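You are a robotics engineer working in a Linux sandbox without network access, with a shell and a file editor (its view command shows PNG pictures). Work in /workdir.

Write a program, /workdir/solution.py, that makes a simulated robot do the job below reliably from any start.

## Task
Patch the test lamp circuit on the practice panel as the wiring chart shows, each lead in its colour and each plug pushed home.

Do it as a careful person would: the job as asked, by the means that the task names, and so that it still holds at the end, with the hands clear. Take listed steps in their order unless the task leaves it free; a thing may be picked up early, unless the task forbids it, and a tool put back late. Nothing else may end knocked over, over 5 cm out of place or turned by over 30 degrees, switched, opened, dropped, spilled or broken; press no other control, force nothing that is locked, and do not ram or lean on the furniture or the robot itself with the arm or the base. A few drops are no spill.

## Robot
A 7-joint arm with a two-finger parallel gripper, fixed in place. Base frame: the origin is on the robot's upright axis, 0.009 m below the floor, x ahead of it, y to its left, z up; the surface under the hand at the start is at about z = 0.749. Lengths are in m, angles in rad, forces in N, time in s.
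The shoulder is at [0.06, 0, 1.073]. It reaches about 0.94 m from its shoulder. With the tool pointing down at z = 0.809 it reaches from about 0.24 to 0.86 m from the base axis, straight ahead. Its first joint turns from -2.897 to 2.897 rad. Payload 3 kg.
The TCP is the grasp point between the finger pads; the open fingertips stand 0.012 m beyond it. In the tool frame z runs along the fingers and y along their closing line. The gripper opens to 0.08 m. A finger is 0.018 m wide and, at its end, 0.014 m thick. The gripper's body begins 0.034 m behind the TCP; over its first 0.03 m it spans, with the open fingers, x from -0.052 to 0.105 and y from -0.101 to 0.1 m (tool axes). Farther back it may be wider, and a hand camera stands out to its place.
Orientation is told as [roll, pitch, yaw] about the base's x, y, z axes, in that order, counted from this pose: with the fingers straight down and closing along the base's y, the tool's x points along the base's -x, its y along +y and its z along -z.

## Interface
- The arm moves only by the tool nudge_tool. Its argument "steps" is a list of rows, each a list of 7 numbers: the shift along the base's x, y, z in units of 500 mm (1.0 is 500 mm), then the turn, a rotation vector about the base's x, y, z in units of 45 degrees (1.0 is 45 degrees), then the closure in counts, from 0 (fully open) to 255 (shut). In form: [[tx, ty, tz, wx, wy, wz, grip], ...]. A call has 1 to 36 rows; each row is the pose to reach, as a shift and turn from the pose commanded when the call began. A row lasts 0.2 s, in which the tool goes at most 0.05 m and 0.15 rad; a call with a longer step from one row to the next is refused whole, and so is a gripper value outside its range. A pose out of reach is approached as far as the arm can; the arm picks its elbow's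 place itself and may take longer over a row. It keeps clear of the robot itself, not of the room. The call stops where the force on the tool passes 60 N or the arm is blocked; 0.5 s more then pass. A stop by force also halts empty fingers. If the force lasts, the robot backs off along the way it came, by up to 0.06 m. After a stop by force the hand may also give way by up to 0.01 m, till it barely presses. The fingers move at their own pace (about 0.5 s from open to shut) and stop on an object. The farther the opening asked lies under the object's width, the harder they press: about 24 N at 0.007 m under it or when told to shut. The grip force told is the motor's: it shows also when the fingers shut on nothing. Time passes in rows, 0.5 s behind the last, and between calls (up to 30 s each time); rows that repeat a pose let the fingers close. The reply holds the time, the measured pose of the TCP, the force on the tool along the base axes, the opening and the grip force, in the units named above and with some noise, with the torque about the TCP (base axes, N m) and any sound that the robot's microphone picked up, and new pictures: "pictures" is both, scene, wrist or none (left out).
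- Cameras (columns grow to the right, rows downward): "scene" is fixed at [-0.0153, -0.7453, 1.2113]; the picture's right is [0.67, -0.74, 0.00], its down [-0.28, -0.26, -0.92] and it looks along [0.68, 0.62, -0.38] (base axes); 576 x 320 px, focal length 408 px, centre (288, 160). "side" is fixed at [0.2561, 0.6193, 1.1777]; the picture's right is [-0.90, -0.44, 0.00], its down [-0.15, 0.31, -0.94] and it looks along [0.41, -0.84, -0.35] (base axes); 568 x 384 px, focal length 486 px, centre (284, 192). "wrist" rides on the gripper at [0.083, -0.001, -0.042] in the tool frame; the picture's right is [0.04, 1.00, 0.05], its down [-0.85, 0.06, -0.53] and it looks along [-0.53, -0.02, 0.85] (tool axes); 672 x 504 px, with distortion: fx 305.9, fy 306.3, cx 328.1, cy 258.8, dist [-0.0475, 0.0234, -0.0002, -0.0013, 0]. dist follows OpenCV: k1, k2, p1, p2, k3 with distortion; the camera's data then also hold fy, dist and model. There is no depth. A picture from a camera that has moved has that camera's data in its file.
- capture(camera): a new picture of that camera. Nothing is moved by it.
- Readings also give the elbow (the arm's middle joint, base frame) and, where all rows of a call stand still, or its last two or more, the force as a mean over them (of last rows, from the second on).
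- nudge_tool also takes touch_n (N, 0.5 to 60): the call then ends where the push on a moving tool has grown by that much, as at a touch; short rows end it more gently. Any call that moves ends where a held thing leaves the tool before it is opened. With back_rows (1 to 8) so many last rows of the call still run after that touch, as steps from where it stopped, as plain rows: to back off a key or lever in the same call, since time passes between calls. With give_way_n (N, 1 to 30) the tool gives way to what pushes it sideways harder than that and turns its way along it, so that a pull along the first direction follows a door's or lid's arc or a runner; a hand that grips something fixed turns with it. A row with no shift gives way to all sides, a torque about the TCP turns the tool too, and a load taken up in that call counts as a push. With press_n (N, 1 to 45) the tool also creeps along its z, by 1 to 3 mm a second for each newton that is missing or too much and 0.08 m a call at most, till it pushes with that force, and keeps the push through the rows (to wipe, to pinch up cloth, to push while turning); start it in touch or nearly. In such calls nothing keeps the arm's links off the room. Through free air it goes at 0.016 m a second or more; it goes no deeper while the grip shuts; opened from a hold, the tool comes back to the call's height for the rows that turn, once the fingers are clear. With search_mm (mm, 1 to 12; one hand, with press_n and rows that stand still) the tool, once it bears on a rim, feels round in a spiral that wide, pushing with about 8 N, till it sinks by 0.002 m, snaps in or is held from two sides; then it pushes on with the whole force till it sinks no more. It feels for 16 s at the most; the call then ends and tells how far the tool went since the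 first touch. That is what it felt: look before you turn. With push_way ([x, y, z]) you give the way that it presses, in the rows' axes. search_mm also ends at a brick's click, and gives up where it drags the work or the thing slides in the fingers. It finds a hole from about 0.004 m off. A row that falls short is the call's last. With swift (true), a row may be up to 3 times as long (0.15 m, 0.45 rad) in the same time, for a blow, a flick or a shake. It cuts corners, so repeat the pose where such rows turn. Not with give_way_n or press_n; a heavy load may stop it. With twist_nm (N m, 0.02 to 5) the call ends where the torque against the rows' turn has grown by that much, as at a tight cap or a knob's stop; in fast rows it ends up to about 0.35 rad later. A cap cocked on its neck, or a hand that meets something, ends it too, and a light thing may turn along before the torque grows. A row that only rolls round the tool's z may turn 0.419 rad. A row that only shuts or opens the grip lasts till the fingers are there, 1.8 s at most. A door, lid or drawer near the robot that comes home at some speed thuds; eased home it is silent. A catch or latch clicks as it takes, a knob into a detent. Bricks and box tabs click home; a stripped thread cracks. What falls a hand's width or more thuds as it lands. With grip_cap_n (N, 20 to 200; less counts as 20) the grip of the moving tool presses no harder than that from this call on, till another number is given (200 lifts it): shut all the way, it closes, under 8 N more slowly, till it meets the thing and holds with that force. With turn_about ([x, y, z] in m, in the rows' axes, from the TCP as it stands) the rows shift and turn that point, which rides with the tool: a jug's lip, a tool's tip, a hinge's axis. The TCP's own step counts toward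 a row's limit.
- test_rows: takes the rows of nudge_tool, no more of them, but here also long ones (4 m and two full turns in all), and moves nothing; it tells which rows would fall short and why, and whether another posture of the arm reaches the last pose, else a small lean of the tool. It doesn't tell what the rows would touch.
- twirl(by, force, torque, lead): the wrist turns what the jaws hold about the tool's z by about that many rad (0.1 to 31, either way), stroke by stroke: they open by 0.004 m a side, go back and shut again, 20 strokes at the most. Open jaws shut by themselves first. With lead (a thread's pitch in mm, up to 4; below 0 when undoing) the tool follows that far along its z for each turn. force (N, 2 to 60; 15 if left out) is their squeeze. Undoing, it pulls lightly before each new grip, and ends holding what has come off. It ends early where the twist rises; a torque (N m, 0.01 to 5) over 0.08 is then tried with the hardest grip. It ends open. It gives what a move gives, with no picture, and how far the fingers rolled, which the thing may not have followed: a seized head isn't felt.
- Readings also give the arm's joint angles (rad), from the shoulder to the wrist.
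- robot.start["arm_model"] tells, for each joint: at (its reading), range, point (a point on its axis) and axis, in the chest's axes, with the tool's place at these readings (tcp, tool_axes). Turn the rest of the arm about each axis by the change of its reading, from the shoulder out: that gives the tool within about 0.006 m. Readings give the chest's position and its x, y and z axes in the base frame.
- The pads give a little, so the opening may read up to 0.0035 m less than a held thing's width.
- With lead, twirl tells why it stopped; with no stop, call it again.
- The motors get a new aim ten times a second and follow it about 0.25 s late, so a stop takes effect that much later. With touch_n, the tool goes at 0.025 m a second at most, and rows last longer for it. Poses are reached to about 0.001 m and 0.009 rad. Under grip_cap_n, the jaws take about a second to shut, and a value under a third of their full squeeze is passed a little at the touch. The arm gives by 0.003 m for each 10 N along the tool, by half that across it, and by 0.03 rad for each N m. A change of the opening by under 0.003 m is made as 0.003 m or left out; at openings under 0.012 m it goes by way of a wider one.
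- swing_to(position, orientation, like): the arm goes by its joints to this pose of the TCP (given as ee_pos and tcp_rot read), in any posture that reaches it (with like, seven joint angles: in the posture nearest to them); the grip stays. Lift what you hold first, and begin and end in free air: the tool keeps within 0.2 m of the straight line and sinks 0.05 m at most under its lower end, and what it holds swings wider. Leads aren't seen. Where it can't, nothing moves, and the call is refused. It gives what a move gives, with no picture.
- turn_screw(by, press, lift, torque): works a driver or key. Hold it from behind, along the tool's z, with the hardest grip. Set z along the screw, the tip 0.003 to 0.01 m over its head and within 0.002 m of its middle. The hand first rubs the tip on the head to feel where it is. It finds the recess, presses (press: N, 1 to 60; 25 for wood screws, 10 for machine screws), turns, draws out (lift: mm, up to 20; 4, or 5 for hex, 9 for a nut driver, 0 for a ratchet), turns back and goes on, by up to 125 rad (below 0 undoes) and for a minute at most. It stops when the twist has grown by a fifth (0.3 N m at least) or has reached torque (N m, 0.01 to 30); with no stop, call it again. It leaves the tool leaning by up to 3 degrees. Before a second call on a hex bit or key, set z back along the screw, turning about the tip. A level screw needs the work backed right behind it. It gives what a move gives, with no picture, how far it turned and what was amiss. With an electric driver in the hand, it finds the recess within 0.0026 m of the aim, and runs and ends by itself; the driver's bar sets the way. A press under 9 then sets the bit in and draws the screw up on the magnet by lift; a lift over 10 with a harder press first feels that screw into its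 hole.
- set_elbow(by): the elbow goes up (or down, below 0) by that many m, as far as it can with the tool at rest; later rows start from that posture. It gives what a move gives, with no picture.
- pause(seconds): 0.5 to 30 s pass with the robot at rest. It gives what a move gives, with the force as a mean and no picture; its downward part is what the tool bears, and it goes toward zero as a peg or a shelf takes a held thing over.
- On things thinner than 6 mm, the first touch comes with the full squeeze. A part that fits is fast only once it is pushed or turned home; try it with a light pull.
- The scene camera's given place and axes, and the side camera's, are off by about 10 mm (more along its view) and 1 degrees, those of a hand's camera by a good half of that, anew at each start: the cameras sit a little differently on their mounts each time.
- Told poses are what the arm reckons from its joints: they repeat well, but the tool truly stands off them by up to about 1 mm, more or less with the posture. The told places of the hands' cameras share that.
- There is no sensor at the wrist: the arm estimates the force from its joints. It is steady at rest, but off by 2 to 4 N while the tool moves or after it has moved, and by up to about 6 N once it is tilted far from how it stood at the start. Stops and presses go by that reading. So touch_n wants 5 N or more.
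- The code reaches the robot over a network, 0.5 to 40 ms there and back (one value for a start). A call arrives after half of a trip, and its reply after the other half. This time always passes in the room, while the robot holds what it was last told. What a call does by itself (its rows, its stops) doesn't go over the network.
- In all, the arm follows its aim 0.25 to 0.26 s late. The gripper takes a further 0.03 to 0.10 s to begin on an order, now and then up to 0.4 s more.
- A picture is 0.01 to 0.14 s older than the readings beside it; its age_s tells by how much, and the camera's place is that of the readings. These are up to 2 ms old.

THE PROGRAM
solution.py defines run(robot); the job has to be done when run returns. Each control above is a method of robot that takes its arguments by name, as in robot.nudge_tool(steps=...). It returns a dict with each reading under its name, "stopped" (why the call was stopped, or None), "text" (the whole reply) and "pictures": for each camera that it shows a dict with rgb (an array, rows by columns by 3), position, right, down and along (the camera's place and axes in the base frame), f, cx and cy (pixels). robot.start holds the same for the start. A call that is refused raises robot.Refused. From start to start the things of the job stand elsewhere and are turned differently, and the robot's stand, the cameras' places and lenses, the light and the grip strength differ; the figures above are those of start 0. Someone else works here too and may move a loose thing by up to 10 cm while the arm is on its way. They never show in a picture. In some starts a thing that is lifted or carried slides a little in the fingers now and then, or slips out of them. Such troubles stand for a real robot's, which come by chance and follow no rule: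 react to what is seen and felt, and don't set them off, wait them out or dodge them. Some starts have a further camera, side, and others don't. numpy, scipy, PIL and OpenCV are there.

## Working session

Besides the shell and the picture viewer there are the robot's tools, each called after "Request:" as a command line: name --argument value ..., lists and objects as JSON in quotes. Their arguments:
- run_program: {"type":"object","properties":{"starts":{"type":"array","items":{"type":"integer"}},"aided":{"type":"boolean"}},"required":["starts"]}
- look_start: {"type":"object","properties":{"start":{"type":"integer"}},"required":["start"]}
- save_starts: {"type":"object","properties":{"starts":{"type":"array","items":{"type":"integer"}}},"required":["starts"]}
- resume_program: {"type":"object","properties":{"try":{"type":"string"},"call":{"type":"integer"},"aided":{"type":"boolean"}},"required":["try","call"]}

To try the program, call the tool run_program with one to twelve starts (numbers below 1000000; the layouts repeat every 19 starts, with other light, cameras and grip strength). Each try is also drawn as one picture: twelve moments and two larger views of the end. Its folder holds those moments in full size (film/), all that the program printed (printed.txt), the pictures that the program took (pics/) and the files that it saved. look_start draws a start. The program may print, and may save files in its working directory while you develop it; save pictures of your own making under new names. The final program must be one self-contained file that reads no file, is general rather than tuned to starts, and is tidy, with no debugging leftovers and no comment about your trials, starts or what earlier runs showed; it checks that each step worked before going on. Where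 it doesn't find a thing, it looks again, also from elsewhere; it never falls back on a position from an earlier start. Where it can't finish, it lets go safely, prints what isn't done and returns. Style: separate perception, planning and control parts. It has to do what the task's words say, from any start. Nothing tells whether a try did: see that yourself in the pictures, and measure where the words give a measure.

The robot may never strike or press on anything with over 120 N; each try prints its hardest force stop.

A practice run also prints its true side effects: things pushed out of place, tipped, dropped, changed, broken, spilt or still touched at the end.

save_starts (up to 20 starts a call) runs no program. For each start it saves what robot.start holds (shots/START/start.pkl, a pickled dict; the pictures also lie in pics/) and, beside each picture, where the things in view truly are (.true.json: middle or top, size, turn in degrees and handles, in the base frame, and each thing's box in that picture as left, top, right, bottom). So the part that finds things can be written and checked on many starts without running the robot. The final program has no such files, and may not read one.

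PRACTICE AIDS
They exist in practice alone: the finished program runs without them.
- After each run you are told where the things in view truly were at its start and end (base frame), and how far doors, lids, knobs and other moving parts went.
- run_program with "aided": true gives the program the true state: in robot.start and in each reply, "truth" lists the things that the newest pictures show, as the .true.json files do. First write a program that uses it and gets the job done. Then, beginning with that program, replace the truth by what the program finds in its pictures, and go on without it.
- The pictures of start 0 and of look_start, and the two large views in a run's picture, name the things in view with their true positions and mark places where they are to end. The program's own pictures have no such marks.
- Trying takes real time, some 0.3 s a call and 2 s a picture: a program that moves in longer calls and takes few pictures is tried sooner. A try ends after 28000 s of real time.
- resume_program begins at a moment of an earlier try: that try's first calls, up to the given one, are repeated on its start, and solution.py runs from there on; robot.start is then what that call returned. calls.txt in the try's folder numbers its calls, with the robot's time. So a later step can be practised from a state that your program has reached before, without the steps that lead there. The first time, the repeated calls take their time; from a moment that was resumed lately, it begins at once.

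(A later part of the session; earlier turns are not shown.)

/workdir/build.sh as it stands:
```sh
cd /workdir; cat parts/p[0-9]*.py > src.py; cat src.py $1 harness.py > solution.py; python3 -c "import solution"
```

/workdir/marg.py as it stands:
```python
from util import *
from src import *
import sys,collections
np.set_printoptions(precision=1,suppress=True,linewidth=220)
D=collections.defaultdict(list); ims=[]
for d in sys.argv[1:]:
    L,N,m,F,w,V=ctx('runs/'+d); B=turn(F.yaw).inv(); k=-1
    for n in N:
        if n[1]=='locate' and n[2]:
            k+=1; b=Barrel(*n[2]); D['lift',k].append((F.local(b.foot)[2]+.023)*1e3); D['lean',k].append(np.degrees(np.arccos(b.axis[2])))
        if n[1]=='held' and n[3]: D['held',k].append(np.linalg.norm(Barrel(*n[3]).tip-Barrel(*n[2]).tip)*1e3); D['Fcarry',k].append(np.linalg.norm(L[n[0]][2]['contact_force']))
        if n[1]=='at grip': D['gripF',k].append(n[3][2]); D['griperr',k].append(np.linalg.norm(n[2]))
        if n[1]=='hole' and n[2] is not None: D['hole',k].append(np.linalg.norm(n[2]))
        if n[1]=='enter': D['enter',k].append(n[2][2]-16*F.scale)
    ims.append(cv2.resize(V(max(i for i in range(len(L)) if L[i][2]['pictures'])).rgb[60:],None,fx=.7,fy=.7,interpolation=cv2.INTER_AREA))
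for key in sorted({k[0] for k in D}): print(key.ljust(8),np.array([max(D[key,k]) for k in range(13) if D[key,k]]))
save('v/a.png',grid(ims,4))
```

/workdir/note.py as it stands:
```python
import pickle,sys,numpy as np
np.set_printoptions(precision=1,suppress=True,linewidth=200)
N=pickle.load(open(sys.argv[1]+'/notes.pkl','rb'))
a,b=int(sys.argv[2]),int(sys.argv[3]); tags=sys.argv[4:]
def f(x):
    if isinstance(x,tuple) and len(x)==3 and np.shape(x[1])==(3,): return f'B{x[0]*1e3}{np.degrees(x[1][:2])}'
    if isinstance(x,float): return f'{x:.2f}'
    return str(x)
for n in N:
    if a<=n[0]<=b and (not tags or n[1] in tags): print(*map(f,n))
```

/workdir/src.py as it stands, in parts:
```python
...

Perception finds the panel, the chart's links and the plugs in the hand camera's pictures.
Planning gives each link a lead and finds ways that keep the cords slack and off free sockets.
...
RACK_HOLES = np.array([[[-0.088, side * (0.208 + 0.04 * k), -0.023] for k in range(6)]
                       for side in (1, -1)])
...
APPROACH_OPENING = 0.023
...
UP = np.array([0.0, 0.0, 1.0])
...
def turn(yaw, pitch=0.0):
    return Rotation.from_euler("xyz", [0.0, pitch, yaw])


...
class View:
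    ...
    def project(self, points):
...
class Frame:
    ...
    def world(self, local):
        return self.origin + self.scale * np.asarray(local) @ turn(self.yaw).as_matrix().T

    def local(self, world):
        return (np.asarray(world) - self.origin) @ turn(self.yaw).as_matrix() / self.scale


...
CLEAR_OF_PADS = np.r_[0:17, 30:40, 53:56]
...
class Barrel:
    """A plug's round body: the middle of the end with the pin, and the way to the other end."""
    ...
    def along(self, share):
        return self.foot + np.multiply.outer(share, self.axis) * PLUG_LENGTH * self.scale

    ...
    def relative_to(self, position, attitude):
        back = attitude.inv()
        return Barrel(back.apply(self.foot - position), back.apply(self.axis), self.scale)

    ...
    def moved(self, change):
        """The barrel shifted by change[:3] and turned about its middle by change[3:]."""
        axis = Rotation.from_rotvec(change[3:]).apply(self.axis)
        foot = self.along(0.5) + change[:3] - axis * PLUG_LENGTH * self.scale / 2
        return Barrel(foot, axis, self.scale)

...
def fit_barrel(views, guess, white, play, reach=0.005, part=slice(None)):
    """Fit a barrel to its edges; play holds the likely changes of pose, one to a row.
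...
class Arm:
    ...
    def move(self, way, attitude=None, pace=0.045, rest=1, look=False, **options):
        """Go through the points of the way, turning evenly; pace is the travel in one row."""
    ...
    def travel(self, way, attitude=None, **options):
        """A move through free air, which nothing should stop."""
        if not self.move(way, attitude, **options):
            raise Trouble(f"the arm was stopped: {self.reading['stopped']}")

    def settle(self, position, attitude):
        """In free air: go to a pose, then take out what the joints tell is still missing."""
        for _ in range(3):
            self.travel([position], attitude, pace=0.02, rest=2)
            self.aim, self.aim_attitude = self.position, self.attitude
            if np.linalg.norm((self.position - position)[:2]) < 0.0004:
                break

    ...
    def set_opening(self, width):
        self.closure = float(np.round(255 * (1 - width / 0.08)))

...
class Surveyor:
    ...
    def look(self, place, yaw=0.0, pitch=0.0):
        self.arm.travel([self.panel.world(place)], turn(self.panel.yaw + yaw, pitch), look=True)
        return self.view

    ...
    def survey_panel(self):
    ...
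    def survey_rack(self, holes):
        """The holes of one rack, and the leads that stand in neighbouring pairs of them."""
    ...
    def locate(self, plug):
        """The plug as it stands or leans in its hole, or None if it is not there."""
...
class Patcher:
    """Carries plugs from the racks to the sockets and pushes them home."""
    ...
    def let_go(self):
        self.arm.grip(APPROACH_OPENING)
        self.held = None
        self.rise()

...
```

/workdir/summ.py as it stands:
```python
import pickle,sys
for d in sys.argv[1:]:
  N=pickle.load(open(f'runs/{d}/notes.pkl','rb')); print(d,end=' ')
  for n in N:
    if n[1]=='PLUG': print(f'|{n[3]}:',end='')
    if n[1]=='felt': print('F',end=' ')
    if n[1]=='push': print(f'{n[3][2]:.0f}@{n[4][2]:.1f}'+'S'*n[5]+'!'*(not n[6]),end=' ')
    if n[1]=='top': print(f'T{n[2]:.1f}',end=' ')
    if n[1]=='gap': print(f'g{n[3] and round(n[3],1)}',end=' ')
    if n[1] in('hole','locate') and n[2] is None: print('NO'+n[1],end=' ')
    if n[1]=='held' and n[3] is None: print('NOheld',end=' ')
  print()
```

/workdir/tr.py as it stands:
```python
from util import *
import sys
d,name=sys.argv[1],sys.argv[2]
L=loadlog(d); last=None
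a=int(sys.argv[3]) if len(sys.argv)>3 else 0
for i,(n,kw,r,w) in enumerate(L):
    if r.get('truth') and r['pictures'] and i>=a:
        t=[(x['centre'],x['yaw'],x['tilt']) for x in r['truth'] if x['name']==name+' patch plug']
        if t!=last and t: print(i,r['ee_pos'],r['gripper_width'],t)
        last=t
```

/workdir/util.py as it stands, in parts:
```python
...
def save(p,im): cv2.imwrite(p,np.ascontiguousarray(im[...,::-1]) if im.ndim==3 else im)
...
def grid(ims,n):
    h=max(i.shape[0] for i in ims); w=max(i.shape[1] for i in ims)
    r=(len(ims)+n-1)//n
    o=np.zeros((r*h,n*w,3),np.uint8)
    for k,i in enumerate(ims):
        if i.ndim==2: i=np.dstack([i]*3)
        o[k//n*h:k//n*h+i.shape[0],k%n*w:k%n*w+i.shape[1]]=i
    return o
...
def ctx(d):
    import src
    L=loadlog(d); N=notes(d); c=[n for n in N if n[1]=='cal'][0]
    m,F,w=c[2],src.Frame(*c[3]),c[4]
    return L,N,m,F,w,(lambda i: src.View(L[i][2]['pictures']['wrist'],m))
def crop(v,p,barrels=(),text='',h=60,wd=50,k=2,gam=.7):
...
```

Request:
run_program --starts '[101,104,106,108,109,112]'

```text
start 101: the program ran to its end; ended at 461 s after 259 calls; force stops 1, the hardest at 60 N; side effects: none; picture: runs/010_start101/film.png
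truly, at the start (base frame, m): red patch lead middle [0.646, 0.188, 0.773]; red patch plug middle [0.555, 0.182, 0.788], turned -95.0 degrees; red patch plug middle [0.558, 0.22, 0.788], turned -95.0 degrees; red patch lead middle [0.617, -0.316, 0.773]; red patch plug middle [0.527, -0.285, 0.788], turned -95.0 degrees; red patch plug middle [0.525, -0.323, 0.788], turned -96.0 degrees; yellow patch lead middle [0.642, 0.113, 0.773]; yellow patch plug middle [0.551, 0.107, 0.788], turned -95.0 degrees; yellow patch plug middle [0.553, 0.144, 0.788], turned -95.0 degrees; yellow patch lead middle [0.608, -0.454, 0.773]; yellow patch plug middle [0.518, -0.436, 0.788], turned -91.0 degrees; yellow patch plug middle [0.516, -0.474, 0.788], turned -92.0 degrees; blue patch lead middle [0.613, -0.377, 0.773]; blue patch plug middle [0.523, -0.361, 0.788], turned -91.0 degrees; blue patch plug middle [0.521, -0.398, 0.788], turned -92.0 degrees; black patch lead middle [0.652, 0.271, 0.773]
truly, at the end (base frame, m): red patch lead middle [0.751, -0.051, 0.819]; red patch plug middle [0.669, -0.074, 0.809], turned -136.0 degrees; red patch plug middle [0.673, -0.016, 0.809], turned -107.0 degrees; red patch lead middle [0.756, -0.157, 0.81]; red patch plug middle [0.667, -0.12, 0.809], turned -95.0 degrees; red patch plug middle [0.663, -0.178, 0.809], turned -67.0 degrees; yellow patch lead middle [0.658, -0.155, 0.814]; yellow patch plug middle [0.571, -0.173, 0.809], turned -117.0 degrees; yellow patch plug middle [0.574, -0.114, 0.809], turned -99.0 degrees; yellow patch lead middle [0.667, -0.252, 0.803]; yellow patch plug middle [0.66, -0.223, 0.81], turned -35.0 degrees; yellow patch plug middle [0.568, -0.218, 0.809], turned -90.0 degrees; blue patch lead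 middle [0.654, -0.023, 0.821]; blue patch plug middle [0.58, -0.011, 0.809], turned -21.0 degrees; blue patch plug middle [0.577, -0.069, 0.809], turned -68.0 degrees; black patch lead middle [0.684, 0.06, 0.802]
[259] All leads are patched and home.

start 104: the program ran to its end; ended at 497 s after 283 calls; force stops 2, the hardest at 60 N; side effects: none; picture: runs/010_start104/film.png
truly, at the start (base frame, m): red patch lead middle [0.606, 0.249, 0.767]; red patch plug middle [0.518, 0.222, 0.782], turned -82.0 degrees; red patch plug middle [0.512, 0.26, 0.782], turned -82.0 degrees; red patch lead middle [0.69, -0.247, 0.767]; red patch plug middle [0.598, -0.252, 0.782], turned -78.0 degrees; red patch plug middle [0.605, -0.29, 0.782], turned -79.0 degrees; yellow patch lead middle [0.616, 0.187, 0.767]; yellow patch plug middle [0.531, 0.146, 0.782], turned -79.0 degrees; yellow patch plug middle [0.524, 0.184, 0.782], turned -79.0 degrees; yellow patch lead middle [0.718, -0.415, 0.767]; yellow patch plug middle [0.624, -0.405, 0.782], turned -82.0 degrees; yellow patch plug middle [0.63, -0.443, 0.782], turned -82.0 degrees; blue patch lead middle [0.703, -0.325, 0.767]; blue patch plug middle [0.611, -0.328, 0.782], turned -78.0 degrees; blue patch plug middle [0.618, -0.366, 0.782], turned -79.0 degrees; black patch lead middle [0.593, 0.326, 0.767]
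truly, at the end (base frame, m): red patch lead middle [0.765, 0.039, 0.795]; red patch plug middle [0.691, -0.008, 0.805], turned -114.0 degrees; red patch plug middle [0.681, 0.051, 0.805], turned -84.0 degrees; red patch lead middle [0.793, -0.084, 0.795]; red patch plug middle [0.699, -0.054, 0.805], turned -78.0 degrees; red patch plug middle [0.71, -0.113, 0.805], turned -56.0 degrees; yellow patch lead middle [0.696, -0.087, 0.806]; yellow patch plug middle [0.616, -0.129, 0.805], turned -97.0 degrees; yellow patch plug middle [0.606, -0.07, 0.805], turned -79.0 degrees; yellow patch lead middle [0.725, -0.192, 0.794]; yellow patch plug middle [0.717, -0.159, 0.805], turned -45.0 degrees; yellow patch plug middle [0.624, -0.175, 0.805], turned -82.0 degrees; blue patch lead middle [0.676, 0.023, 0.805]; blue patch plug middle [0.587, 0.035, 0.805], turned -59.0 degrees; blue patch plug middle [0.598, -0.024, 0.805], turned -66.0 degrees; black patch lead middle [0.667, 0.128, 0.793]
[283] All leads are patched and home.

start 106: the program ran to its end; ended at 477 s after 271 calls; force stops 0; side effects: none; picture: runs/010_start106/film.png
truly, at the start (base frame, m): red patch lead middle [0.615, 0.368, 0.775]; red patch plug middle [0.529, 0.329, 0.791], turned -81.0 degrees; red patch plug middle [0.524, 0.369, 0.791], turned -81.0 degrees; red patch lead middle [0.686, -0.163, 0.775]; red patch plug middle [0.593, -0.162, 0.791], turned -80.0 degrees; red patch plug middle [0.599, -0.202, 0.791], turned -81.0 degrees; yellow patch lead middle [0.628, 0.275, 0.775]; yellow patch plug middle [0.539, 0.25, 0.791], turned -84.0 degrees; yellow patch plug middle [0.534, 0.29, 0.791], turned -84.0 degrees; yellow patch lead middle [0.706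, -0.322, 0.775]; yellow patch plug middle [0.614, -0.321, 0.791], turned -81.0 degrees; yellow patch plug middle [0.62, -0.361, 0.791], turned -81.0 degrees; blue patch lead middle [0.698, -0.258, 0.775]; blue patch plug middle [0.604, -0.242, 0.791], turned -84.0 degrees; blue patch plug middle [0.609, -0.281, 0.791], turned -85.0 degrees; black patch lead middle [0.607, 0.432, 0.775]
truly, at the end (base frame, m): red patch lead middle [0.773, 0.13, 0.826]; red patch plug middle [0.699, 0.085, 0.814], turned -126.0 degrees; red patch plug middle [0.691, 0.147, 0.814], turned -85.0 degrees; red patch lead middle [0.799, 0.022, 0.815]; red patch plug middle [0.705, 0.038, 0.814], turned -77.0 degrees; red patch plug middle [0.713, -0.024, 0.814], turned -54.0 degrees; yellow patch lead middle [0.698, -0.003, 0.819]; yellow patch plug middle [0.616, -0.036, 0.814], turned -112.0 degrees; yellow patch plug middle [0.608, 0.025, 0.814], turned -88.0 degrees; yellow patch lead middle [0.727, -0.095, 0.807]; yellow patch plug middle [0.719, -0.072, 0.814], turned -19.0 degrees; yellow patch plug middle [0.623, -0.084, 0.814], turned -78.0 degrees; blue patch lead middle [0.68, 0.123, 0.816]; blue patch plug middle [0.594, 0.134, 0.814], turned -46.0 degrees; blue patch plug middle [0.602, 0.073, 0.814], turned -55.0 degrees; black patch lead middle [0.686, 0.22, 0.808]
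[271] All leads are patched and home.

start 108: the program ran to its end; ended at 450 s after 244 calls; force stops 0; side effects: none; picture: runs/010_start108/film.png
truly, at the start (base frame, m): red patch lead middle [0.636, 0.224, 0.772]; red patch plug middle [0.547, 0.193, 0.787], turned -86.0 degrees; red patch plug middle [0.545, 0.231, 0.787], turned -85.0 degrees; red patch lead middle [0.661, -0.286, 0.772]; red patch plug middle [0.569, -0.278, 0.787], turned -85.0 degrees; red patch plug middle [0.571, -0.316, 0.787], turned -86.0 degrees; yellow patch lead middle [0.64, 0.147, 0.772]; yellow patch plug middle [0.551, 0.117, 0.787], turned -85.0 degrees; yellow patch plug middle [0.549, 0.155, 0.787], turned -85.0 degrees; yellow patch lead middle [0.669, -0.444, 0.772]; yellow patch plug middle [0.577, -0.43, 0.787], turned -87.0 degrees; yellow patch plug middle [0.578, -0.468, 0.787], turned -87.0 degrees; blue patch lead middle [0.665, -0.375, 0.772]; blue patch plug middle [0.573, -0.354, 0.787], turned -89.0 degrees; blue patch plug middle [0.575, -0.392, 0.787], turned -90.0 degrees; black patch lead middle [0.634, 0.292, 0.772]
truly, at the end (base frame, m): red patch lead middle [0.762, -0.01, 0.826]; red patch plug middle [0.689, -0.052, 0.809], turned -128.0 degrees; red patch plug middle [0.686, 0.007, 0.809], turned -85.0 degrees; red patch lead middle [0.783, -0.122, 0.808]; red patch plug middle [0.691, -0.097, 0.809], turned -84.0 degrees; red patch plug middle [0.694, -0.156, 0.809], turned -57.0 degrees; yellow patch lead middle [0.685, -0.129, 0.813]; yellow patch plug middle [0.601, -0.16, 0.809], turned -114.0 degrees; yellow patch plug middle [0.598, -0.102, 0.809], turned -85.0 degrees; yellow patch lead middle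 [0.705, -0.229, 0.802]; yellow patch plug middle [0.696, -0.202, 0.809], turned -35.0 degrees; yellow patch plug middle [0.603, -0.206, 0.809], turned -85.0 degrees; blue patch lead middle [0.679, -0.016, 0.81]; blue patch plug middle [0.593, 0.003, 0.809], turned -54.0 degrees; blue patch plug middle [0.596, -0.056, 0.809], turned -59.0 degrees; black patch lead middle [0.691, 0.081, 0.803]
[244] All leads are patched and home.

start 109: the program ran to its end; ended at 469 s after 264 calls; force stops 0; side effects: none; picture: runs/010_start109/film.png
truly, at the start (base frame, m): red patch lead middle [0.691, 0.135, 0.767]; red patch plug middle [0.597, 0.131, 0.782], turned -102.0 degrees; red patch plug middle [0.606, 0.168, 0.782], turned -102.0 degrees; red patch lead middle [0.569, -0.358, 0.767]; red patch plug middle [0.483, -0.325, 0.782], turned -102.0 degrees; red patch plug middle [0.474, -0.361, 0.782], turned -102.0 degrees; yellow patch lead middle [0.673, 0.063, 0.767]; yellow patch plug middle [0.579, 0.058, 0.782], turned -103.0 degrees; yellow patch plug middle [0.588, 0.094, 0.782], turned -102.0 degrees; yellow patch lead middle [0.532, -0.504, 0.767]; yellow patch plug middle [0.446, -0.471, 0.782], turned -102.0 degrees; yellow patch plug middle [0.437, -0.508, 0.782], turned -103.0 degrees; blue patch lead middle [0.546, -0.446, 0.767]; blue patch plug middle [0.465, -0.398, 0.782], turned -105.0 degrees; blue patch plug middle [0.455, -0.435, 0.782], turned -106.0 degrees; black patch lead middle [0.707, 0.195, 0.767]
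truly, at the end (base frame, m): red patch lead middle [0.748, -0.131, 0.814]; red patch plug middle [0.662, -0.143, 0.804], turned -146.0 degrees; red patch plug middle [0.677, -0.086, 0.804], turned -108.0 degrees; red patch lead middle [0.734, -0.234, 0.805]; red patch plug middle [0.651, -0.187, 0.804], turned -100.0 degrees; red patch plug middle [0.637, -0.244, 0.804], turned -79.0 degrees; yellow patch lead middle [0.634, -0.218, 0.814]; yellow patch plug middle [0.547, -0.221, 0.804], turned -139.0 degrees; yellow patch plug middle [0.561, -0.164, 0.804], turned -103.0 degrees; yellow patch lead middle [0.628, -0.315, 0.798]; yellow patch plug middle [0.625, -0.288, 0.804], turned -41.0 degrees; yellow patch plug middle [0.536, -0.265, 0.804], turned -100.0 degrees; blue patch lead middle [0.66, -0.093, 0.812]; blue patch plug middle [0.587, -0.063, 0.804], turned -39.0 degrees; blue patch plug middle [0.572, -0.12, 0.804], turned -78.0 degrees; black patch lead middle [0.702, -0.018, 0.799]
[264] All leads are patched and home.

start 112: the program ran to its end; ended at 471 s after 261 calls; force stops 0; side effects: none; picture: runs/010_start112/film.png
truly, at the start (base frame, m): red patch lead middle [0.685, 0.069, 0.757]; red patch plug middle [0.595, 0.081, 0.772], turned -104.0 degrees; red patch plug middle [0.603, 0.117, 0.772], turned -105.0 degrees; red patch lead middle [0.586, -0.398, 0.758]; red patch plug middle [0.499, -0.37, 0.772], turned -99.0 degrees; red patch plug middle [0.491, -0.407, 0.772], turned -100.0 degrees; yellow patch lead middle [0.67, 0.0, 0.758]; yellow patch plug middle [0.58, 0.008, 0.772], turned -104.0 degrees; yellow patch plug middle [0.588, 0.044, 0.772], turned -104.0 degrees; yellow patch lead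 middle [0.554, -0.545, 0.758]; yellow patch plug middle [0.468, -0.516, 0.772], turned -99.0 degrees; yellow patch plug middle [0.46, -0.552, 0.772], turned -100.0 degrees; blue patch lead middle [0.57, -0.473, 0.758]; blue patch plug middle [0.483, -0.443, 0.772], turned -100.0 degrees; blue patch plug middle [0.476, -0.479, 0.772], turned -100.0 degrees; black patch lead middle [0.705, 0.159, 0.758]
truly, at the end (base frame, m): red patch lead middle [0.741, -0.157, 0.819]; red patch plug middle [0.668, -0.186, 0.794], turned -141.0 degrees; red patch plug middle [0.681, -0.13, 0.794], turned -111.0 degrees; red patch lead middle [0.743, -0.276, 0.793]; red patch plug middle [0.659, -0.23, 0.794], turned -98.0 degrees; red patch plug middle [0.647, -0.286, 0.794], turned -79.0 degrees; yellow patch lead middle [0.647, -0.263, 0.799]; yellow patch plug middle [0.558, -0.267, 0.794], turned -128.0 degrees; yellow patch plug middle [0.57, -0.211, 0.794], turned -105.0 degrees; yellow patch lead middle [0.642, -0.357, 0.787]; yellow patch plug middle [0.637, -0.33, 0.794], turned -51.0 degrees; yellow patch plug middle [0.549, -0.311, 0.794], turned -99.0 degrees; blue patch lead middle [0.581, -0.276, 0.799]; blue patch plug middle [0.462, -0.349, 0.77], turned 113.0 degrees; blue patch plug middle [0.579, -0.167, 0.794], turned -75.0 degrees; black patch lead middle [0.705, -0.06, 0.787]
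[233] With a blue plug: the plug was not found.
[241] With a blue plug: the plug was not found.
[249] With a blue plug: the plug was not found.
[254] Going on without it: gave up on a blue lead.
[261] Not done: the blue lead from LAMP 2 to AMMETER 1.
```

```bash
cd /workdir && python3 marg.py 010_start{101,104,106,108,109,112}; python3 summ.py 010_start{101,104,106,108}; python3 - <<'EOF'
from util import *
from src import *
L,N,m,F,w,V=ctx('runs/010_start112')
pics=[i for i in range(200,236) if L[i][2]['pictures']]; ims=[]
for i in pics:
    im=cv2.resize(V(i).rgb,None,fx=.6,fy=.6,interpolation=cv2.INTER_AREA); im=(255*(im/255)**.7).astype(np.uint8)
    cv2.putText(im,f'{i} {L[i][3][:2]}',(2,12),0,.45,(255,255,255)); ims.append(im)
save('v/b.png',grid(ims[-12:],4))
for i in range(200,236):
    t=[l for l in L[i][2]['text'].splitlines() if 'heard' in l]
    if t: print(i,t)
EOF
```

```text
Fcarry   [2.6 3.1 3.5 3.9 3.1 2.5 2.4 2.4 2.2 2.8 3.3 2.2 2.5]
enter    [-4.2 -4.1 -4.7 -1.4 -4.5 -4.4 -4.3 -1.1 -4.7 -4.9  2.5 -5.4 -0.6]
gripF    [2.4 1.  2.9 2.4 0.8 1.8 1.3 1.7 0.8 1.9 2.4 1.2 1.4]
griperr  [0.9 1.  0.9 0.9 0.8 0.9 0.6 0.7 0.7 0.7 1.2 0.9 0.8]
held     [0.8 0.6 0.7 0.9 0.9 0.9 0.6 0.5 0.7 1.  0.5 0.9 1.1]
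hole     [0.4 0.4 0.6 0.8 0.8 0.6 1.  0.6 0.8 0.7 0.9 0.9 1.2]
lean     [ 0.7  2.2  0.6  9.7  0.8  9.5  0.8  9.8  0.8 10.2  0.5  0.6  8.7]
lift     [ 0.5  0.4  0.6  1.  -0.1  0.9 -0.   1.   0.3  1.   0.1  0.1  1.6]
010_start101 |9:11@0.5S 30@0.5S g-0.2 |10:10@0.1S 31@-0.1S g0.2 |5:12@0.6S 30@0.3S g-0.0 |11:11@0.5S 30@0.5S g-1.2 |0:12@-0.2S 34@-0.3S g-0.2 |6:11@0.4S 30@0.3S g-0.7 |7:10@0.1S 30@0.0S g-0.1 |8:9@0.3S 30@0.2S g-0.5 |3:12@0.2S 33@-0.0S g-0.4 |4:12@0.1S 34@-0.0S g0.1 |P:|2:11@-0.1S 33@-0.2S g-0.4 |1:F 12@0.4S 32@0.2S g-0.8 gNone g-0.6 g-0.4 g-1.1 g0.1 g-0.6 g-0.3 g-0.2 g-0.4 g-0.2 g-0.2 g0.1 0@0.9! T0.9 
010_start104 |9:12@0.2S 30@-0.2S g-1.1 |10:18@4.0 19@-0.0S g-0.8 |0:20@4.1 1@-0.4S! g-1.0 |6:F 22@5.2 30@4.7 42@4.7 g3.2 18@6.5 28@5.0 33@0.9S T1.1 |5:18@3.3 23@-0.5S g-0.7 |11:18@4.5 21@-0.2S g-0.2 |7:18@4.1 20@-0.2S g-0.1 |8:20@4.3 3@-0.1S! g-0.5 |3:11@0.2S 34@-0.1S g-1.1 |4:13@-0.1S 33@-0.1S g-1.0 |P:|2:12@-0.0S 36@-0.0S g-0.8 |1:11@0.2S 35@0.2S g-0.6 g0.9 g-0.2 g0.6 gNone g0.5 g-0.1 g0.0 g4.0 g-0.1 g-0.5 g-0.7 g-1.0 18@1.0 32@0.9 T1.1 18@0.9 T1.0 
010_start106 |9:10@0.2S 31@-0.2S g-0.5 |10:17@3.9 22@0.0S g-0.7 |5:11@0.2S 33@0.2S g-1.1 |11:F 18@4.4 30@4.3 37@2.9 g-0.1 12@0.8S 28@0.5S T0.6 |0:12@0.8S 30@-0.8S g-0.8 |6:11@0.2S 27@-0.3S g6.4 12@0.5 29@0.4 T0.6 |7:9@-0.1S 29@-0.5S g-0.3 |8:11@1.2S 27@0.0S g-1.0 |3:12@-0.3S 33@-0.3S g-1.0 |4:11@0.4S 32@0.1S g-0.6 |P:|2:13@1.0S 31@-0.1S g-0.5 |1:12@0.1S 33@-0.0S g0.1 g-0.2 g-0.7 g-0.4 g0.4 g-0.1 g-1.1 g-0.5 g-0.4 g-0.6 g-0.5 g-0.7 g-0.4 
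010_start108 |9:11@-0.1S 30@-0.1S g-0.7 |10:9@-0.6S 31@-0.6S g-0.9 |0:14@-0.3S 34@-0.3S g-0.5 |6:12@-0.3S 30@-0.3S g-1.0 |5:12@-0.1S 33@-0.1S g-0.7 |11:10@0.1S 31@0.1S g-1.4 |7:10@-0.3S 31@-0.3S g-0.6 |8:12@-0.2S 31@-0.2S g-1.0 |3:15@-0.4S 31@-0.3S g-0.7 |4:13@-0.3S 32@-0.3S g-0.5 |P:|2:11@-0.3S 33@-0.3S g-0.6 |1:10@-0.2S 35@-0.2S g-0.3 g-0.4 g-0.8 g-1.0 g-0.4 g-0.6 g-0.8 g-0.9 g-0.5 g-0.7 g-0.7 g-0.9 g-0.6 
224 ['heard: snap']
```

View /workdir/v/b.png

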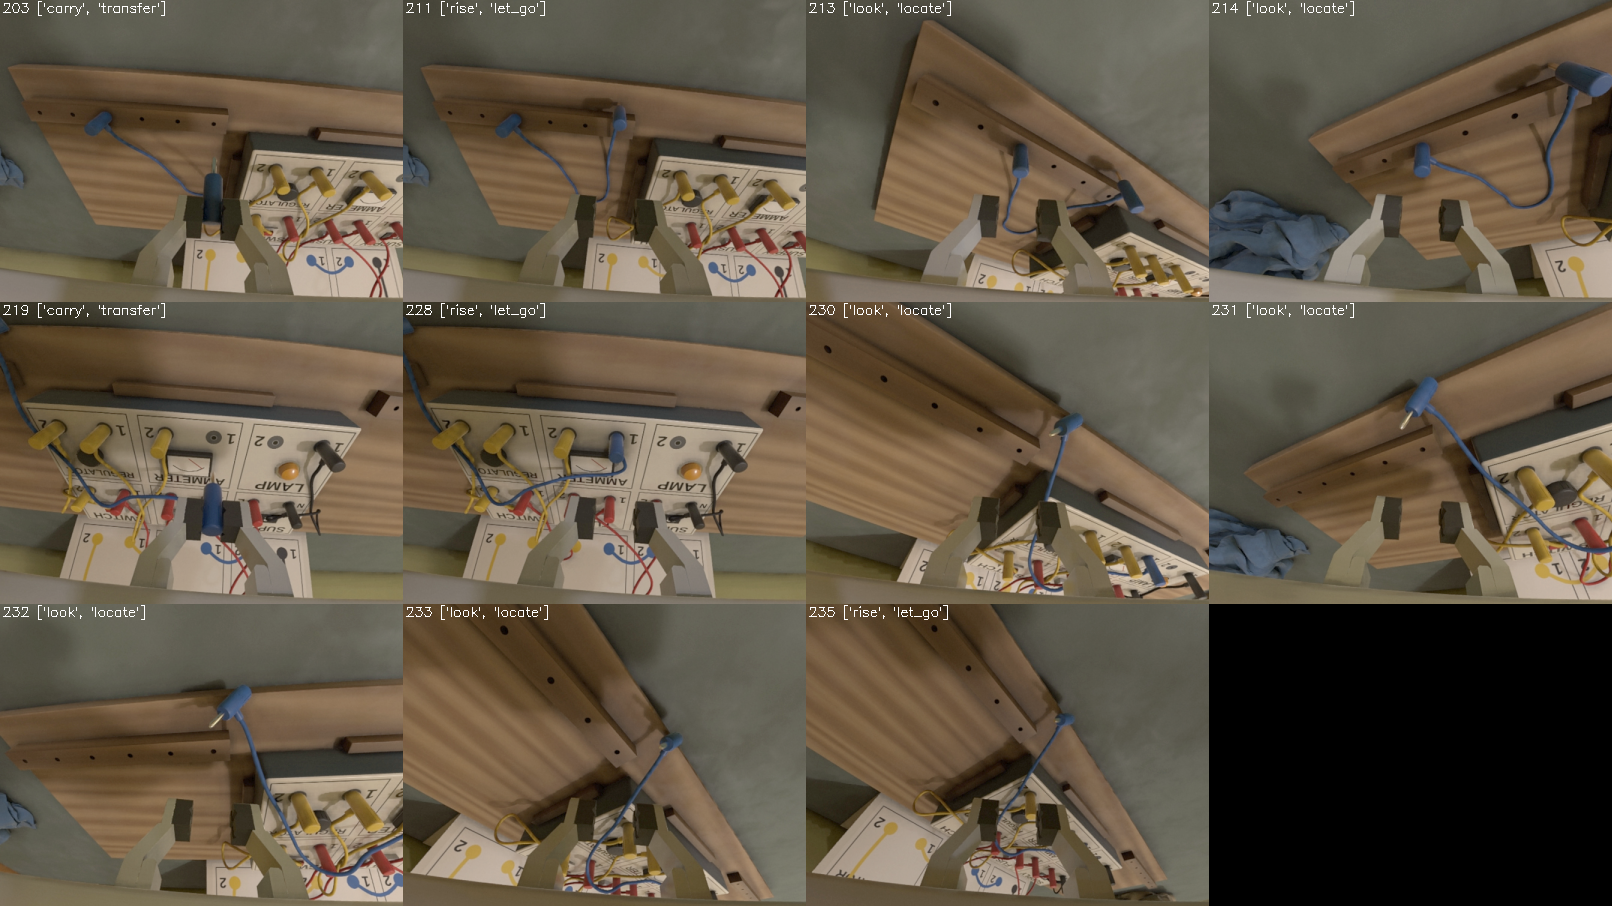

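```bash
cd /workdir && python3 note.py runs/010_start112 198 220; python3 tr.py runs/010_start112 blue 195 | cut -c1-220; python3 - <<'EOF'
from util import *
from src import *
np.set_printoptions(precision=1,suppress=True,linewidth=200)
L,N,m,F,w,V=ctx('runs/010_start112')
for i in range(203,212): print(i,L[i][3][:2],F.local(L[i][2]['ee_pos'])*1e3,L[i][2]['contact_force'],L[i][2]['gripper_width'],L[i][2]['stopped'])
ims=[crop(V(i),F.world([-.088,-.208,-.01]),text=str(i),h=70,wd=70,k=3) for i in (203,211,213,214)]
for s in (101,104,106,108,109):
    L,N,m,F,w,V=ctx(f'runs/010_start{s}')
    i=[k for k,n in enumerate(N) if n[1]=='PLUG' and n[3]=='P'][0]
    print(s,[(n[0],n[1],n[2],n[3]) for n in N[i:i+9] if n[1] in('enter','deeper','felt')])
    j=[n[0] for n in N[i:] if n[1]=='enter'][0]; j=[k for k in range(j,len(L)) if L[k][2]['pictures']][0]
    ims.append(crop(V(j),F.world([-.088,-.208,-.01]),text=str(s),h=70,wd=70,k=3))
save('v/b.png',grid(ims[:8],4))
EOF
```

```text
198 locate B[ 483.5 -443.1  765.2][ 0.  -0.1] blue
200 at grip [ 0.3 -0.2 -0. ] [-0.6 -0.4  2.4]
203 held B[ 499.1 -370.2  847.5][ 0.2 -0.3] None
203 hole [-0.1 -0.2  0. ]
207 enter [ 2.2 -0.8 17.4] [-0.2 -0.2 18.9]
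208 felt [-4.2 -1.2  4.7] [-2.4  0.3  8.9]
211 PLUG blue 2
214 locate B[ 475.7 -478.9  765.1][-0.1  0.2] blue
216 at grip [-0.1  0.2 -0.9] [-1.8  0.3  1.2]
219 held B[ 580.4 -167.2  847. ][-0.5 -0. ] B[ 580.  -167.2  846.3][ 0.  -0.1]
219 hole [-0.3 -0.1  0. ]
203 ['carry', 'transfer'] [ -87.9 -208.6   92.6] [-2.9, 0.1, 0.1] 0.0109 None
204 ['settle', 'enter'] [ -88.3 -208.1   24.4] [-2.2, -2.6, 2.1] 0.0109 None
205 ['settle', 'enter'] [ -87.4 -209.    24.3] [-2.2, -1.8, 2.2] 0.0109 None
206 ['settle', 'enter'] [ -87.4 -209.    24.3] [-2.2, -1.9, 2.1] 0.0109 None
207 ['enter', 'transfer'] [ -85.4 -209.1   22.9] [0.7, -0.3, 19.3] 0.0109 None
208 ['feel_for_hole', 'enter'] [ -92.1 -211.     9.2] [-0.6, -0.3, 1.5] 0.0109 stopped in row 5: it sank and bears again, or is held from two sides; the commanded pose is now the measured one
209 ['transfer', 'persist'] [ -91.9 -211.2    9.2] [-3.6, 2.4, 13.2] 0.0109 None
210 ['grip', 'let_go'] [ -91.9 -211.1    9.3] [-1.0, -0.1, 0.7] 0.0227 None
211 ['rise', 'let_go'] [ -91.9 -211.1   92.3] [-1.3, 1.3, 1.5] 0.0227 None
101 [(207, 'enter', array([0.3, 0.4, 7.8]), array([-0.8,  0.7, -0.2])), (208, 'deeper', array([0.2, 0.5, 4.2]), array([-1. ,  0.8,  0.2]))]
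104 [(217, 'enter', array([ 0.3, -0. ,  8.7]), array([-2. , -0.1, -0.8])), (218, 'deeper', array([ 0.3, -0. ,  4.3]), array([-2.2, -0.5, -0. ]))]
106 [(222, 'enter', array([ 0.3, -0.2,  9.4]), array([ 1. ,  1. , -0.6])), (223, 'deeper', array([ 0. , -0.2,  4.2]), array([1.1, 0.8, 0.6]))]
108 [(197, 'enter', array([-0.1, -0.1,  7.8]), array([-0.3, -0.4,  0.1])), (198, 'deeper', array([-0.3, -0.1,  3.5]), array([ 0. , -1.8, -0.9]))]
109 [(214, 'enter', array([ 0.4, -0.5,  8.1]), array([1.1, 0.1, 0.1])), (215, 'deeper', array([ 0.5, -0.2,  4.1]), array([ 0.3,  0.2, -0.4]))]
```

View /workdir/v/b.png

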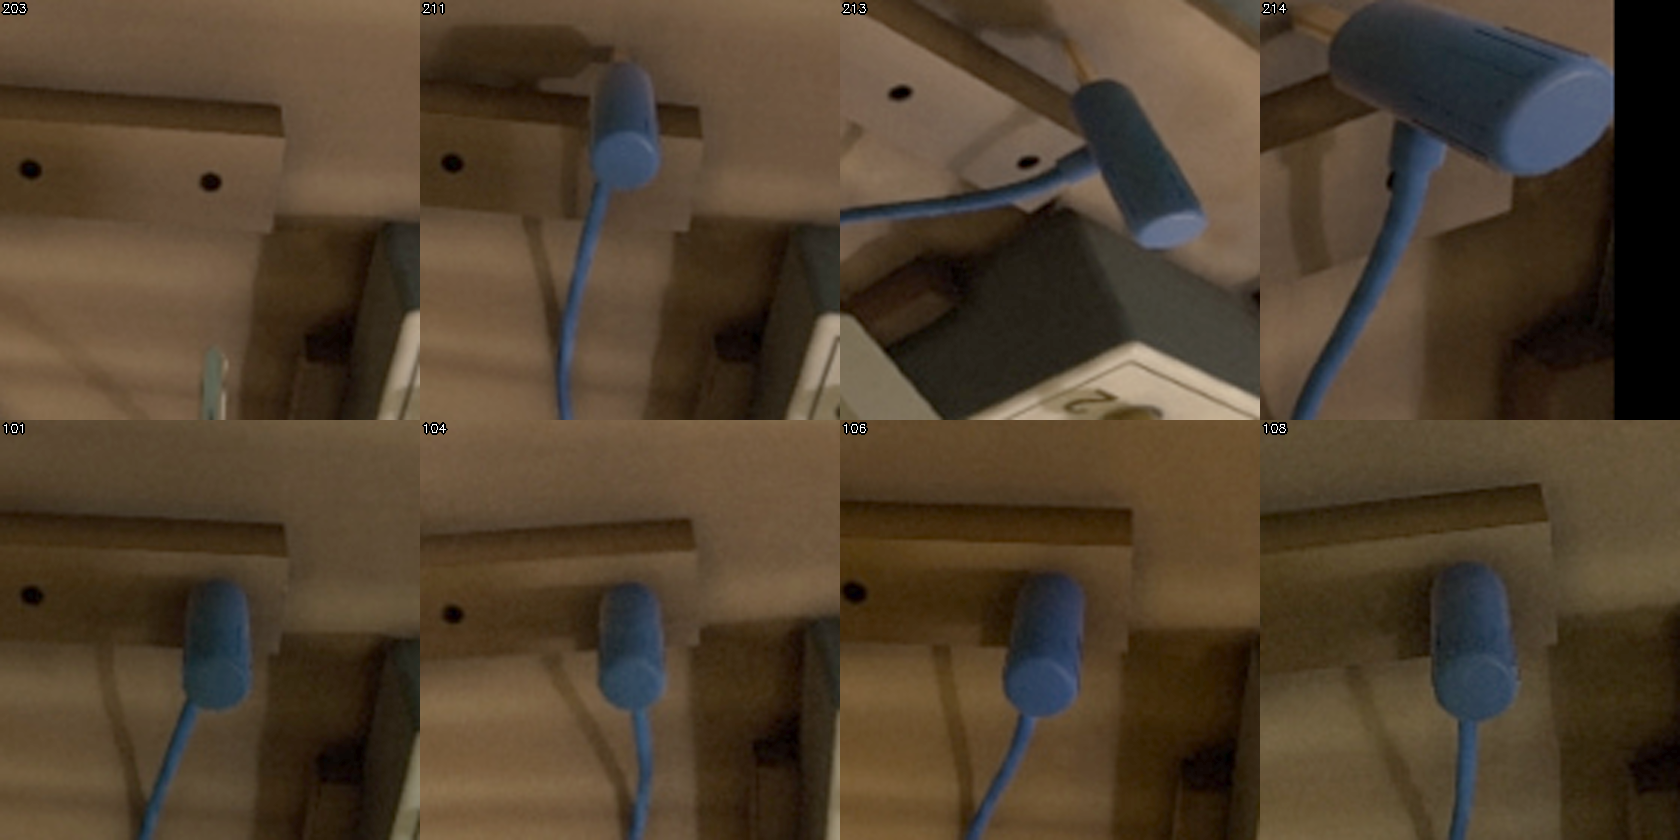

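```bash
cd /workdir && cat > a5.py <<'EOF'
from util import *
from src import *
import sys
ims=[]
for d in sys.argv[1:]:
    L,N,m,F,w,V=ctx('runs/'+d)
    for n in N:
        if n[1]=='held':
            b=Barrel(*n[2]); ims.append(crop(V(n[0]),b.along(.3),[b,n[3] and Barrel(*n[3])],f'{n[0]} {L[n[0]][2]["gripper_width"]} {L[n[0]][2]["grip_force"]}',h=95,wd=55,k=2))
save('v/b.png',grid(ims,7))
EOF
python3 a5.py 010_start112; python3 summ.py 010_start112 010_start109; for s in 009_start{100..111} 010_start{101,104,106,108,109,112}; do python3 summ.py $s | grep -o 'NO[a-z]*' | tr '\n' ' '; echo -n "$s; "; done
```

```text
010_start112 |9:11@-0.1S 31@-0.1S g-0.5 |10:13@1.5 29@-0.5S g-1.1 |5:11@0.2S 32@-0.1S g-0.5 |11:11@0.7S 29@0.2S g-1.0 |0:13@-0.5S 33@-0.6S g-0.3 |6:12@0.3S 31@0.3S g-0.8 |7:11@0.2S 31@0.2S g0.2 |8:11@-0.1S 29@-0.1S g-0.8 |3:13@-0.1S 34@-0.1S g-0.1 |4:12@-0.6S 34@-0.7S g-0.4 |P:NOheld F |2:13@0.2S 36@0.2S g-0.5 |1:NOlocate NOlocate NOlocate NOlocate NOlocate NOlocate g-0.7 g-1.1 g-1.1 g0.1 g-0.9 g-0.7 g0.1 g-0.9 g-0.5 g-0.9 g-0.3 
010_start109 |9:18@4.7 20@-0.1S g-0.1 |10:20@4.9 20@-0.6S g-0.5 |5:13@0.2S 33@0.2S g-0.2 |11:11@-0.1S 30@-0.1S g-1.3 |0:11@-0.7S 32@-0.8S g-0.3 |6:9@0.3S 32@0.2S g-1.2 |7:11@-0.5S 31@-0.5S g-0.5 |8:F 19@3.9 25@0.1S g-1.0 |3:22@4.1 22@-0.9S g-0.4 |4:12@-0.2S 37@-0.3S g-0.7 |P:|2:11@-0.3S 37@-0.4S g-1.0 |1:10@-0.0S 35@-0.1S g-0.5 g-0.8 g-0.7 g-0.5 g-1.2 g-0.7 g-0.9 g-0.2 g-0.2 g-1.4 g-1.0 g-0.9 g-0.8 
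009_start100; 009_start101; 009_start102; 009_start103; 009_start104; 009_start105; 009_start106; 009_start107; 009_start108; 009_start109; 009_start110; 009_start111; 010_start101; 010_start104; 010_start106; 010_start108; 010_start109; NOheld NOlocate NOlocate NOlocate NOlocate NOlocate NOlocate 010_start112; 
```

View /workdir/v/b.png

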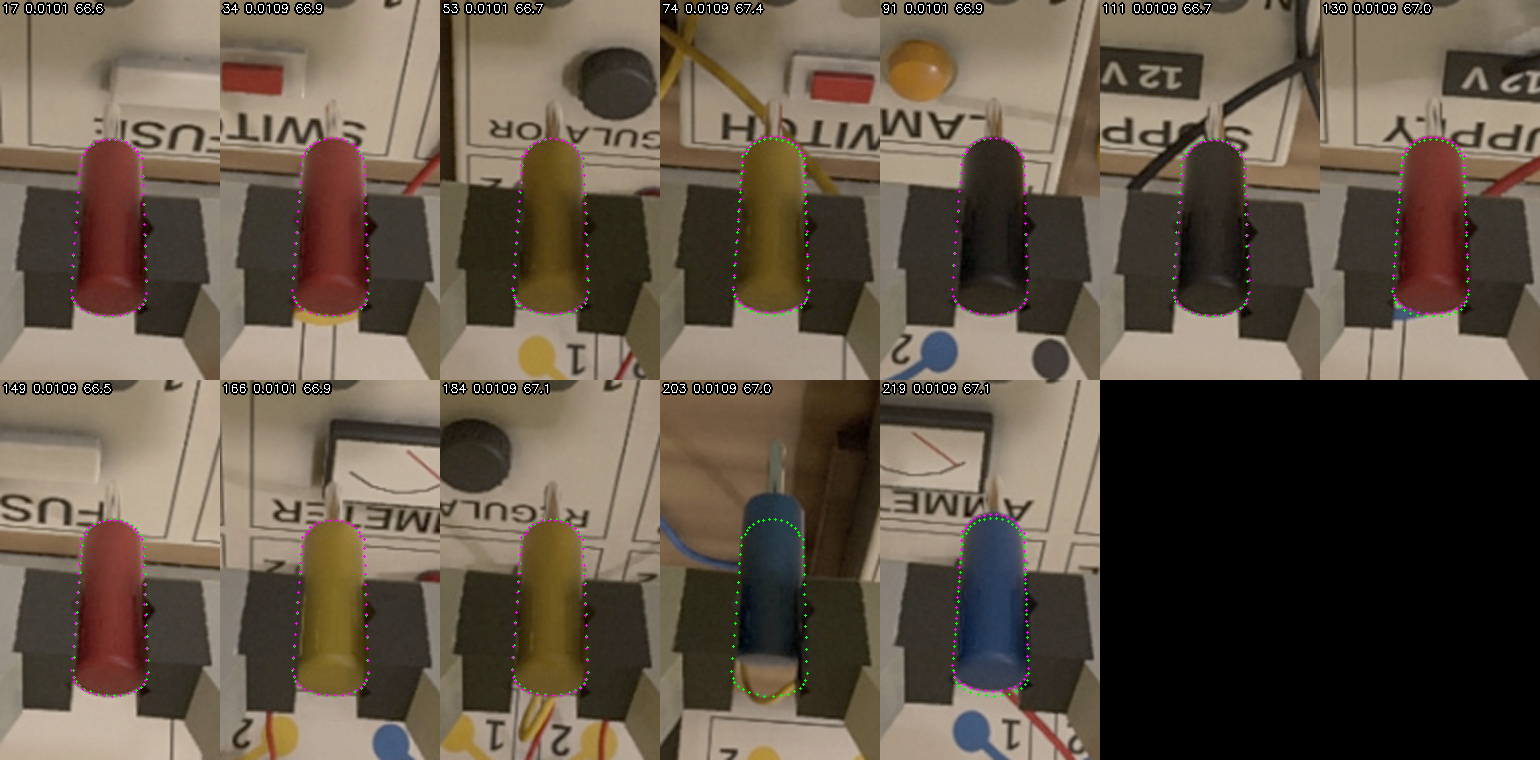

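```bash
cd /workdir && python3 - <<'EOF'
from util import *
from src import *
np.set_printoptions(precision=1,suppress=True,linewidth=200)
L,N,m,F,w,V=ctx('runs/010_start112')
for i in range(199,204): print(i,L[i][3][:2],L[i][2]['clock'],F.local(L[i][2]['ee_pos'])*1e3,L[i][2]['contact_force'],L[i][2]['gripper_width'],L[i][2]['stopped'])
print(L[203][2]['text'])
n=[n for n in N if n[0]==203 and n[1]=='held'][0]; g=Barrel(*n[2]); v=V(203)
att=Rotation.from_euler('xyz',L[203][2]['tcp_rot']); ahead,across,back=att.as_matrix().T
pivot=np.cross(across,g.along(.5)-g.grip_point)
play=np.array([[*ahead*.003,0,0,0],[*across*.0004,0,0,0],[*back*.003,0,0,0],[*pivot*.15,*across*.15]])
ims=[]
for a in (-.6,-.3,0,.3,.6):
    b,s=fit_barrel([v],g.moved(np.r_[pivot*a,across*a]),w,play,part=CLEAR_OF_PADS)
    r=b.relative_to(g.grip_point,att); print(a,s,r.grip_point*1e3,np.degrees(np.arctan2(r.axis[0],r.axis[2])),att.inv().apply(b.tip-g.tip)*1e3)
    im=crop(v,g.along(.3),[b],h=95,wd=35,k=4); c=v.project(g.along(.3)).astype(int); u=(v.project(b.tip)-c+[35,95]+.5)*4; cv2.circle(im,tuple(u.astype(int).tolist()),3,(255,0,0),1); ims.append(im)
save('v/b.png',grid(ims,5))
EOF
```

```text
199 ['settle', 'pick'] 354.4 [ -88.4 -289.    27.2] [-1.5, 0.2, 0.3] 0.0227 None
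200 ['pick', 'transfer'] 355.8 [ -88.1 -289.     3.8] [-0.6, -0.4, 2.4] 0.0227 None
201 ['pick', 'transfer'] 357.5 [ -88.1 -289.     3.8] [-0.6, -0.6, 2.5] 0.0101 None
202 ['pick', 'transfer'] 358.8 [ -88.4 -288.5   30.9] [-1.9, 0.8, 1.0] 0.0101 None
203 ['carry', 'transfer'] 360.9 [ -87.9 -208.6   92.6] [-2.9, 0.1, 0.1] 0.0109 None
clock: 360.9
ee_pos: [0.4995, -0.3704, 0.8727]
tcp_rot: [0.004, 0.0, -0.211]
contact_force: [-2.9, 0.1, 0.1]
mean force: [-2.56, 0.68, 0.27]
torque: [0.13, -0.21, -0.15]
gripper_width: 0.0109
grip_force: 67.0
joint angles: [0.012, 0.49, -0.721, 2.108, 0.499, 0.717, -0.826]
elbow: [0.2639, -0.052, 1.322]
joints allow a turn about the tool's z of: [3.142, -3.142]
chest position: [-0.0, 0.0001, 1.0732]
chest axes: [[1.0, 0.0, 0.0], [0.0, 1.0, 0.0], [0.0, 0.0, 1.0]]
-0.6 0.4666666666666667 [-0.  -0.  -5.7] -43.00098256826645 [27.5 -0.   5.1]
-0.3 0.5 [-3.4 -0.1 -1.6] 1.2776347500056036 [-4.1 -0.1 -1.5]
0 0.8666666666666667 [-1.6 -0.  -4.1] 6.146123960556359 [-5.7 -0.  -3.9]
0.3 0.9 [ 1.6  0.  -5.3] 13.677235196602366 [-7.7  0.  -4.2]
0.6 0.9666666666666667 [ 7.   0.1 -8.5] 30.023684686566323 [-12.8   0.1  -3.1]
```

View /workdir/v/b.png

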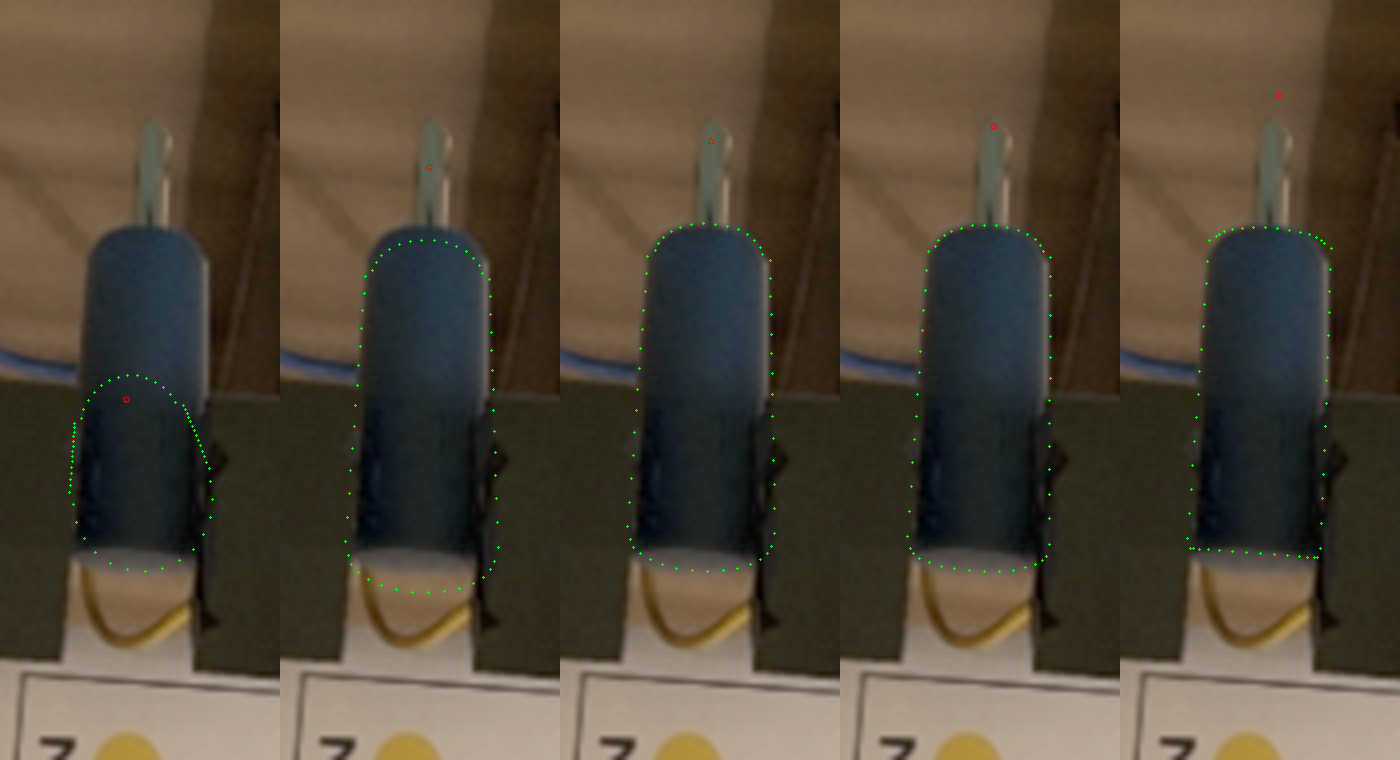

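```bash
cd /workdir && cat > inj2.py <<'EOF'

def run(robot):
    P = Patcher(robot); S, arm = P.surveyor, P.arm
    rng = np.random.default_rng(int(abs(robot.start['pictures']['scene']['position'][0]) * 1e5))
    S.survey_panel(); F = S.panel
    for rack in RACK_HOLES:
        holes, leads = S.survey_rack(rack)
        for plug in [p for l in leads for p in l]:
            b = S.locate(plug)
            if b is None: continue
            pitch = rng.uniform(-.45, .55)
            if abs(plug.place[1]) < .29: pitch = np.clip(pitch, -.3, .55)
            att = turn(F.yaw, -pitch)
            g = b.grip_point + UP * rng.uniform(-.001, .007) + turn(F.yaw).apply([rng.uniform(-.003, .003), 0, 0])
            arm.set_opening(APPROACH_OPENING); arm.settle(g + UP * .025, att); arm.travel([g], pace=.012)
            arm.set_opening(0); arm.travel([g], rest=3)
            held = b.relative_to(arm.position, arm.attitude)
            arm.travel([g + UP * .03], pace=.012)
            sg = np.sign(plug.place[1])
            for k, spot in enumerate(((-.049, sg * (.134 if abs(plug.place[1]) > .3 else .086), .092), (-.088, plug.place[1], .092), (-.17, plug.place[1], .06))):
                S.look(spot); DEBUG('slid', k, plug.colour, held, arm.opening)
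            arm.travel([g + UP * .05], att); arm.settle(g + UP * .022, att); arm.move([g], pace=.005)
            P.let_go()
EOF
sh build.sh inj2.py
```

```text
(no output)
```

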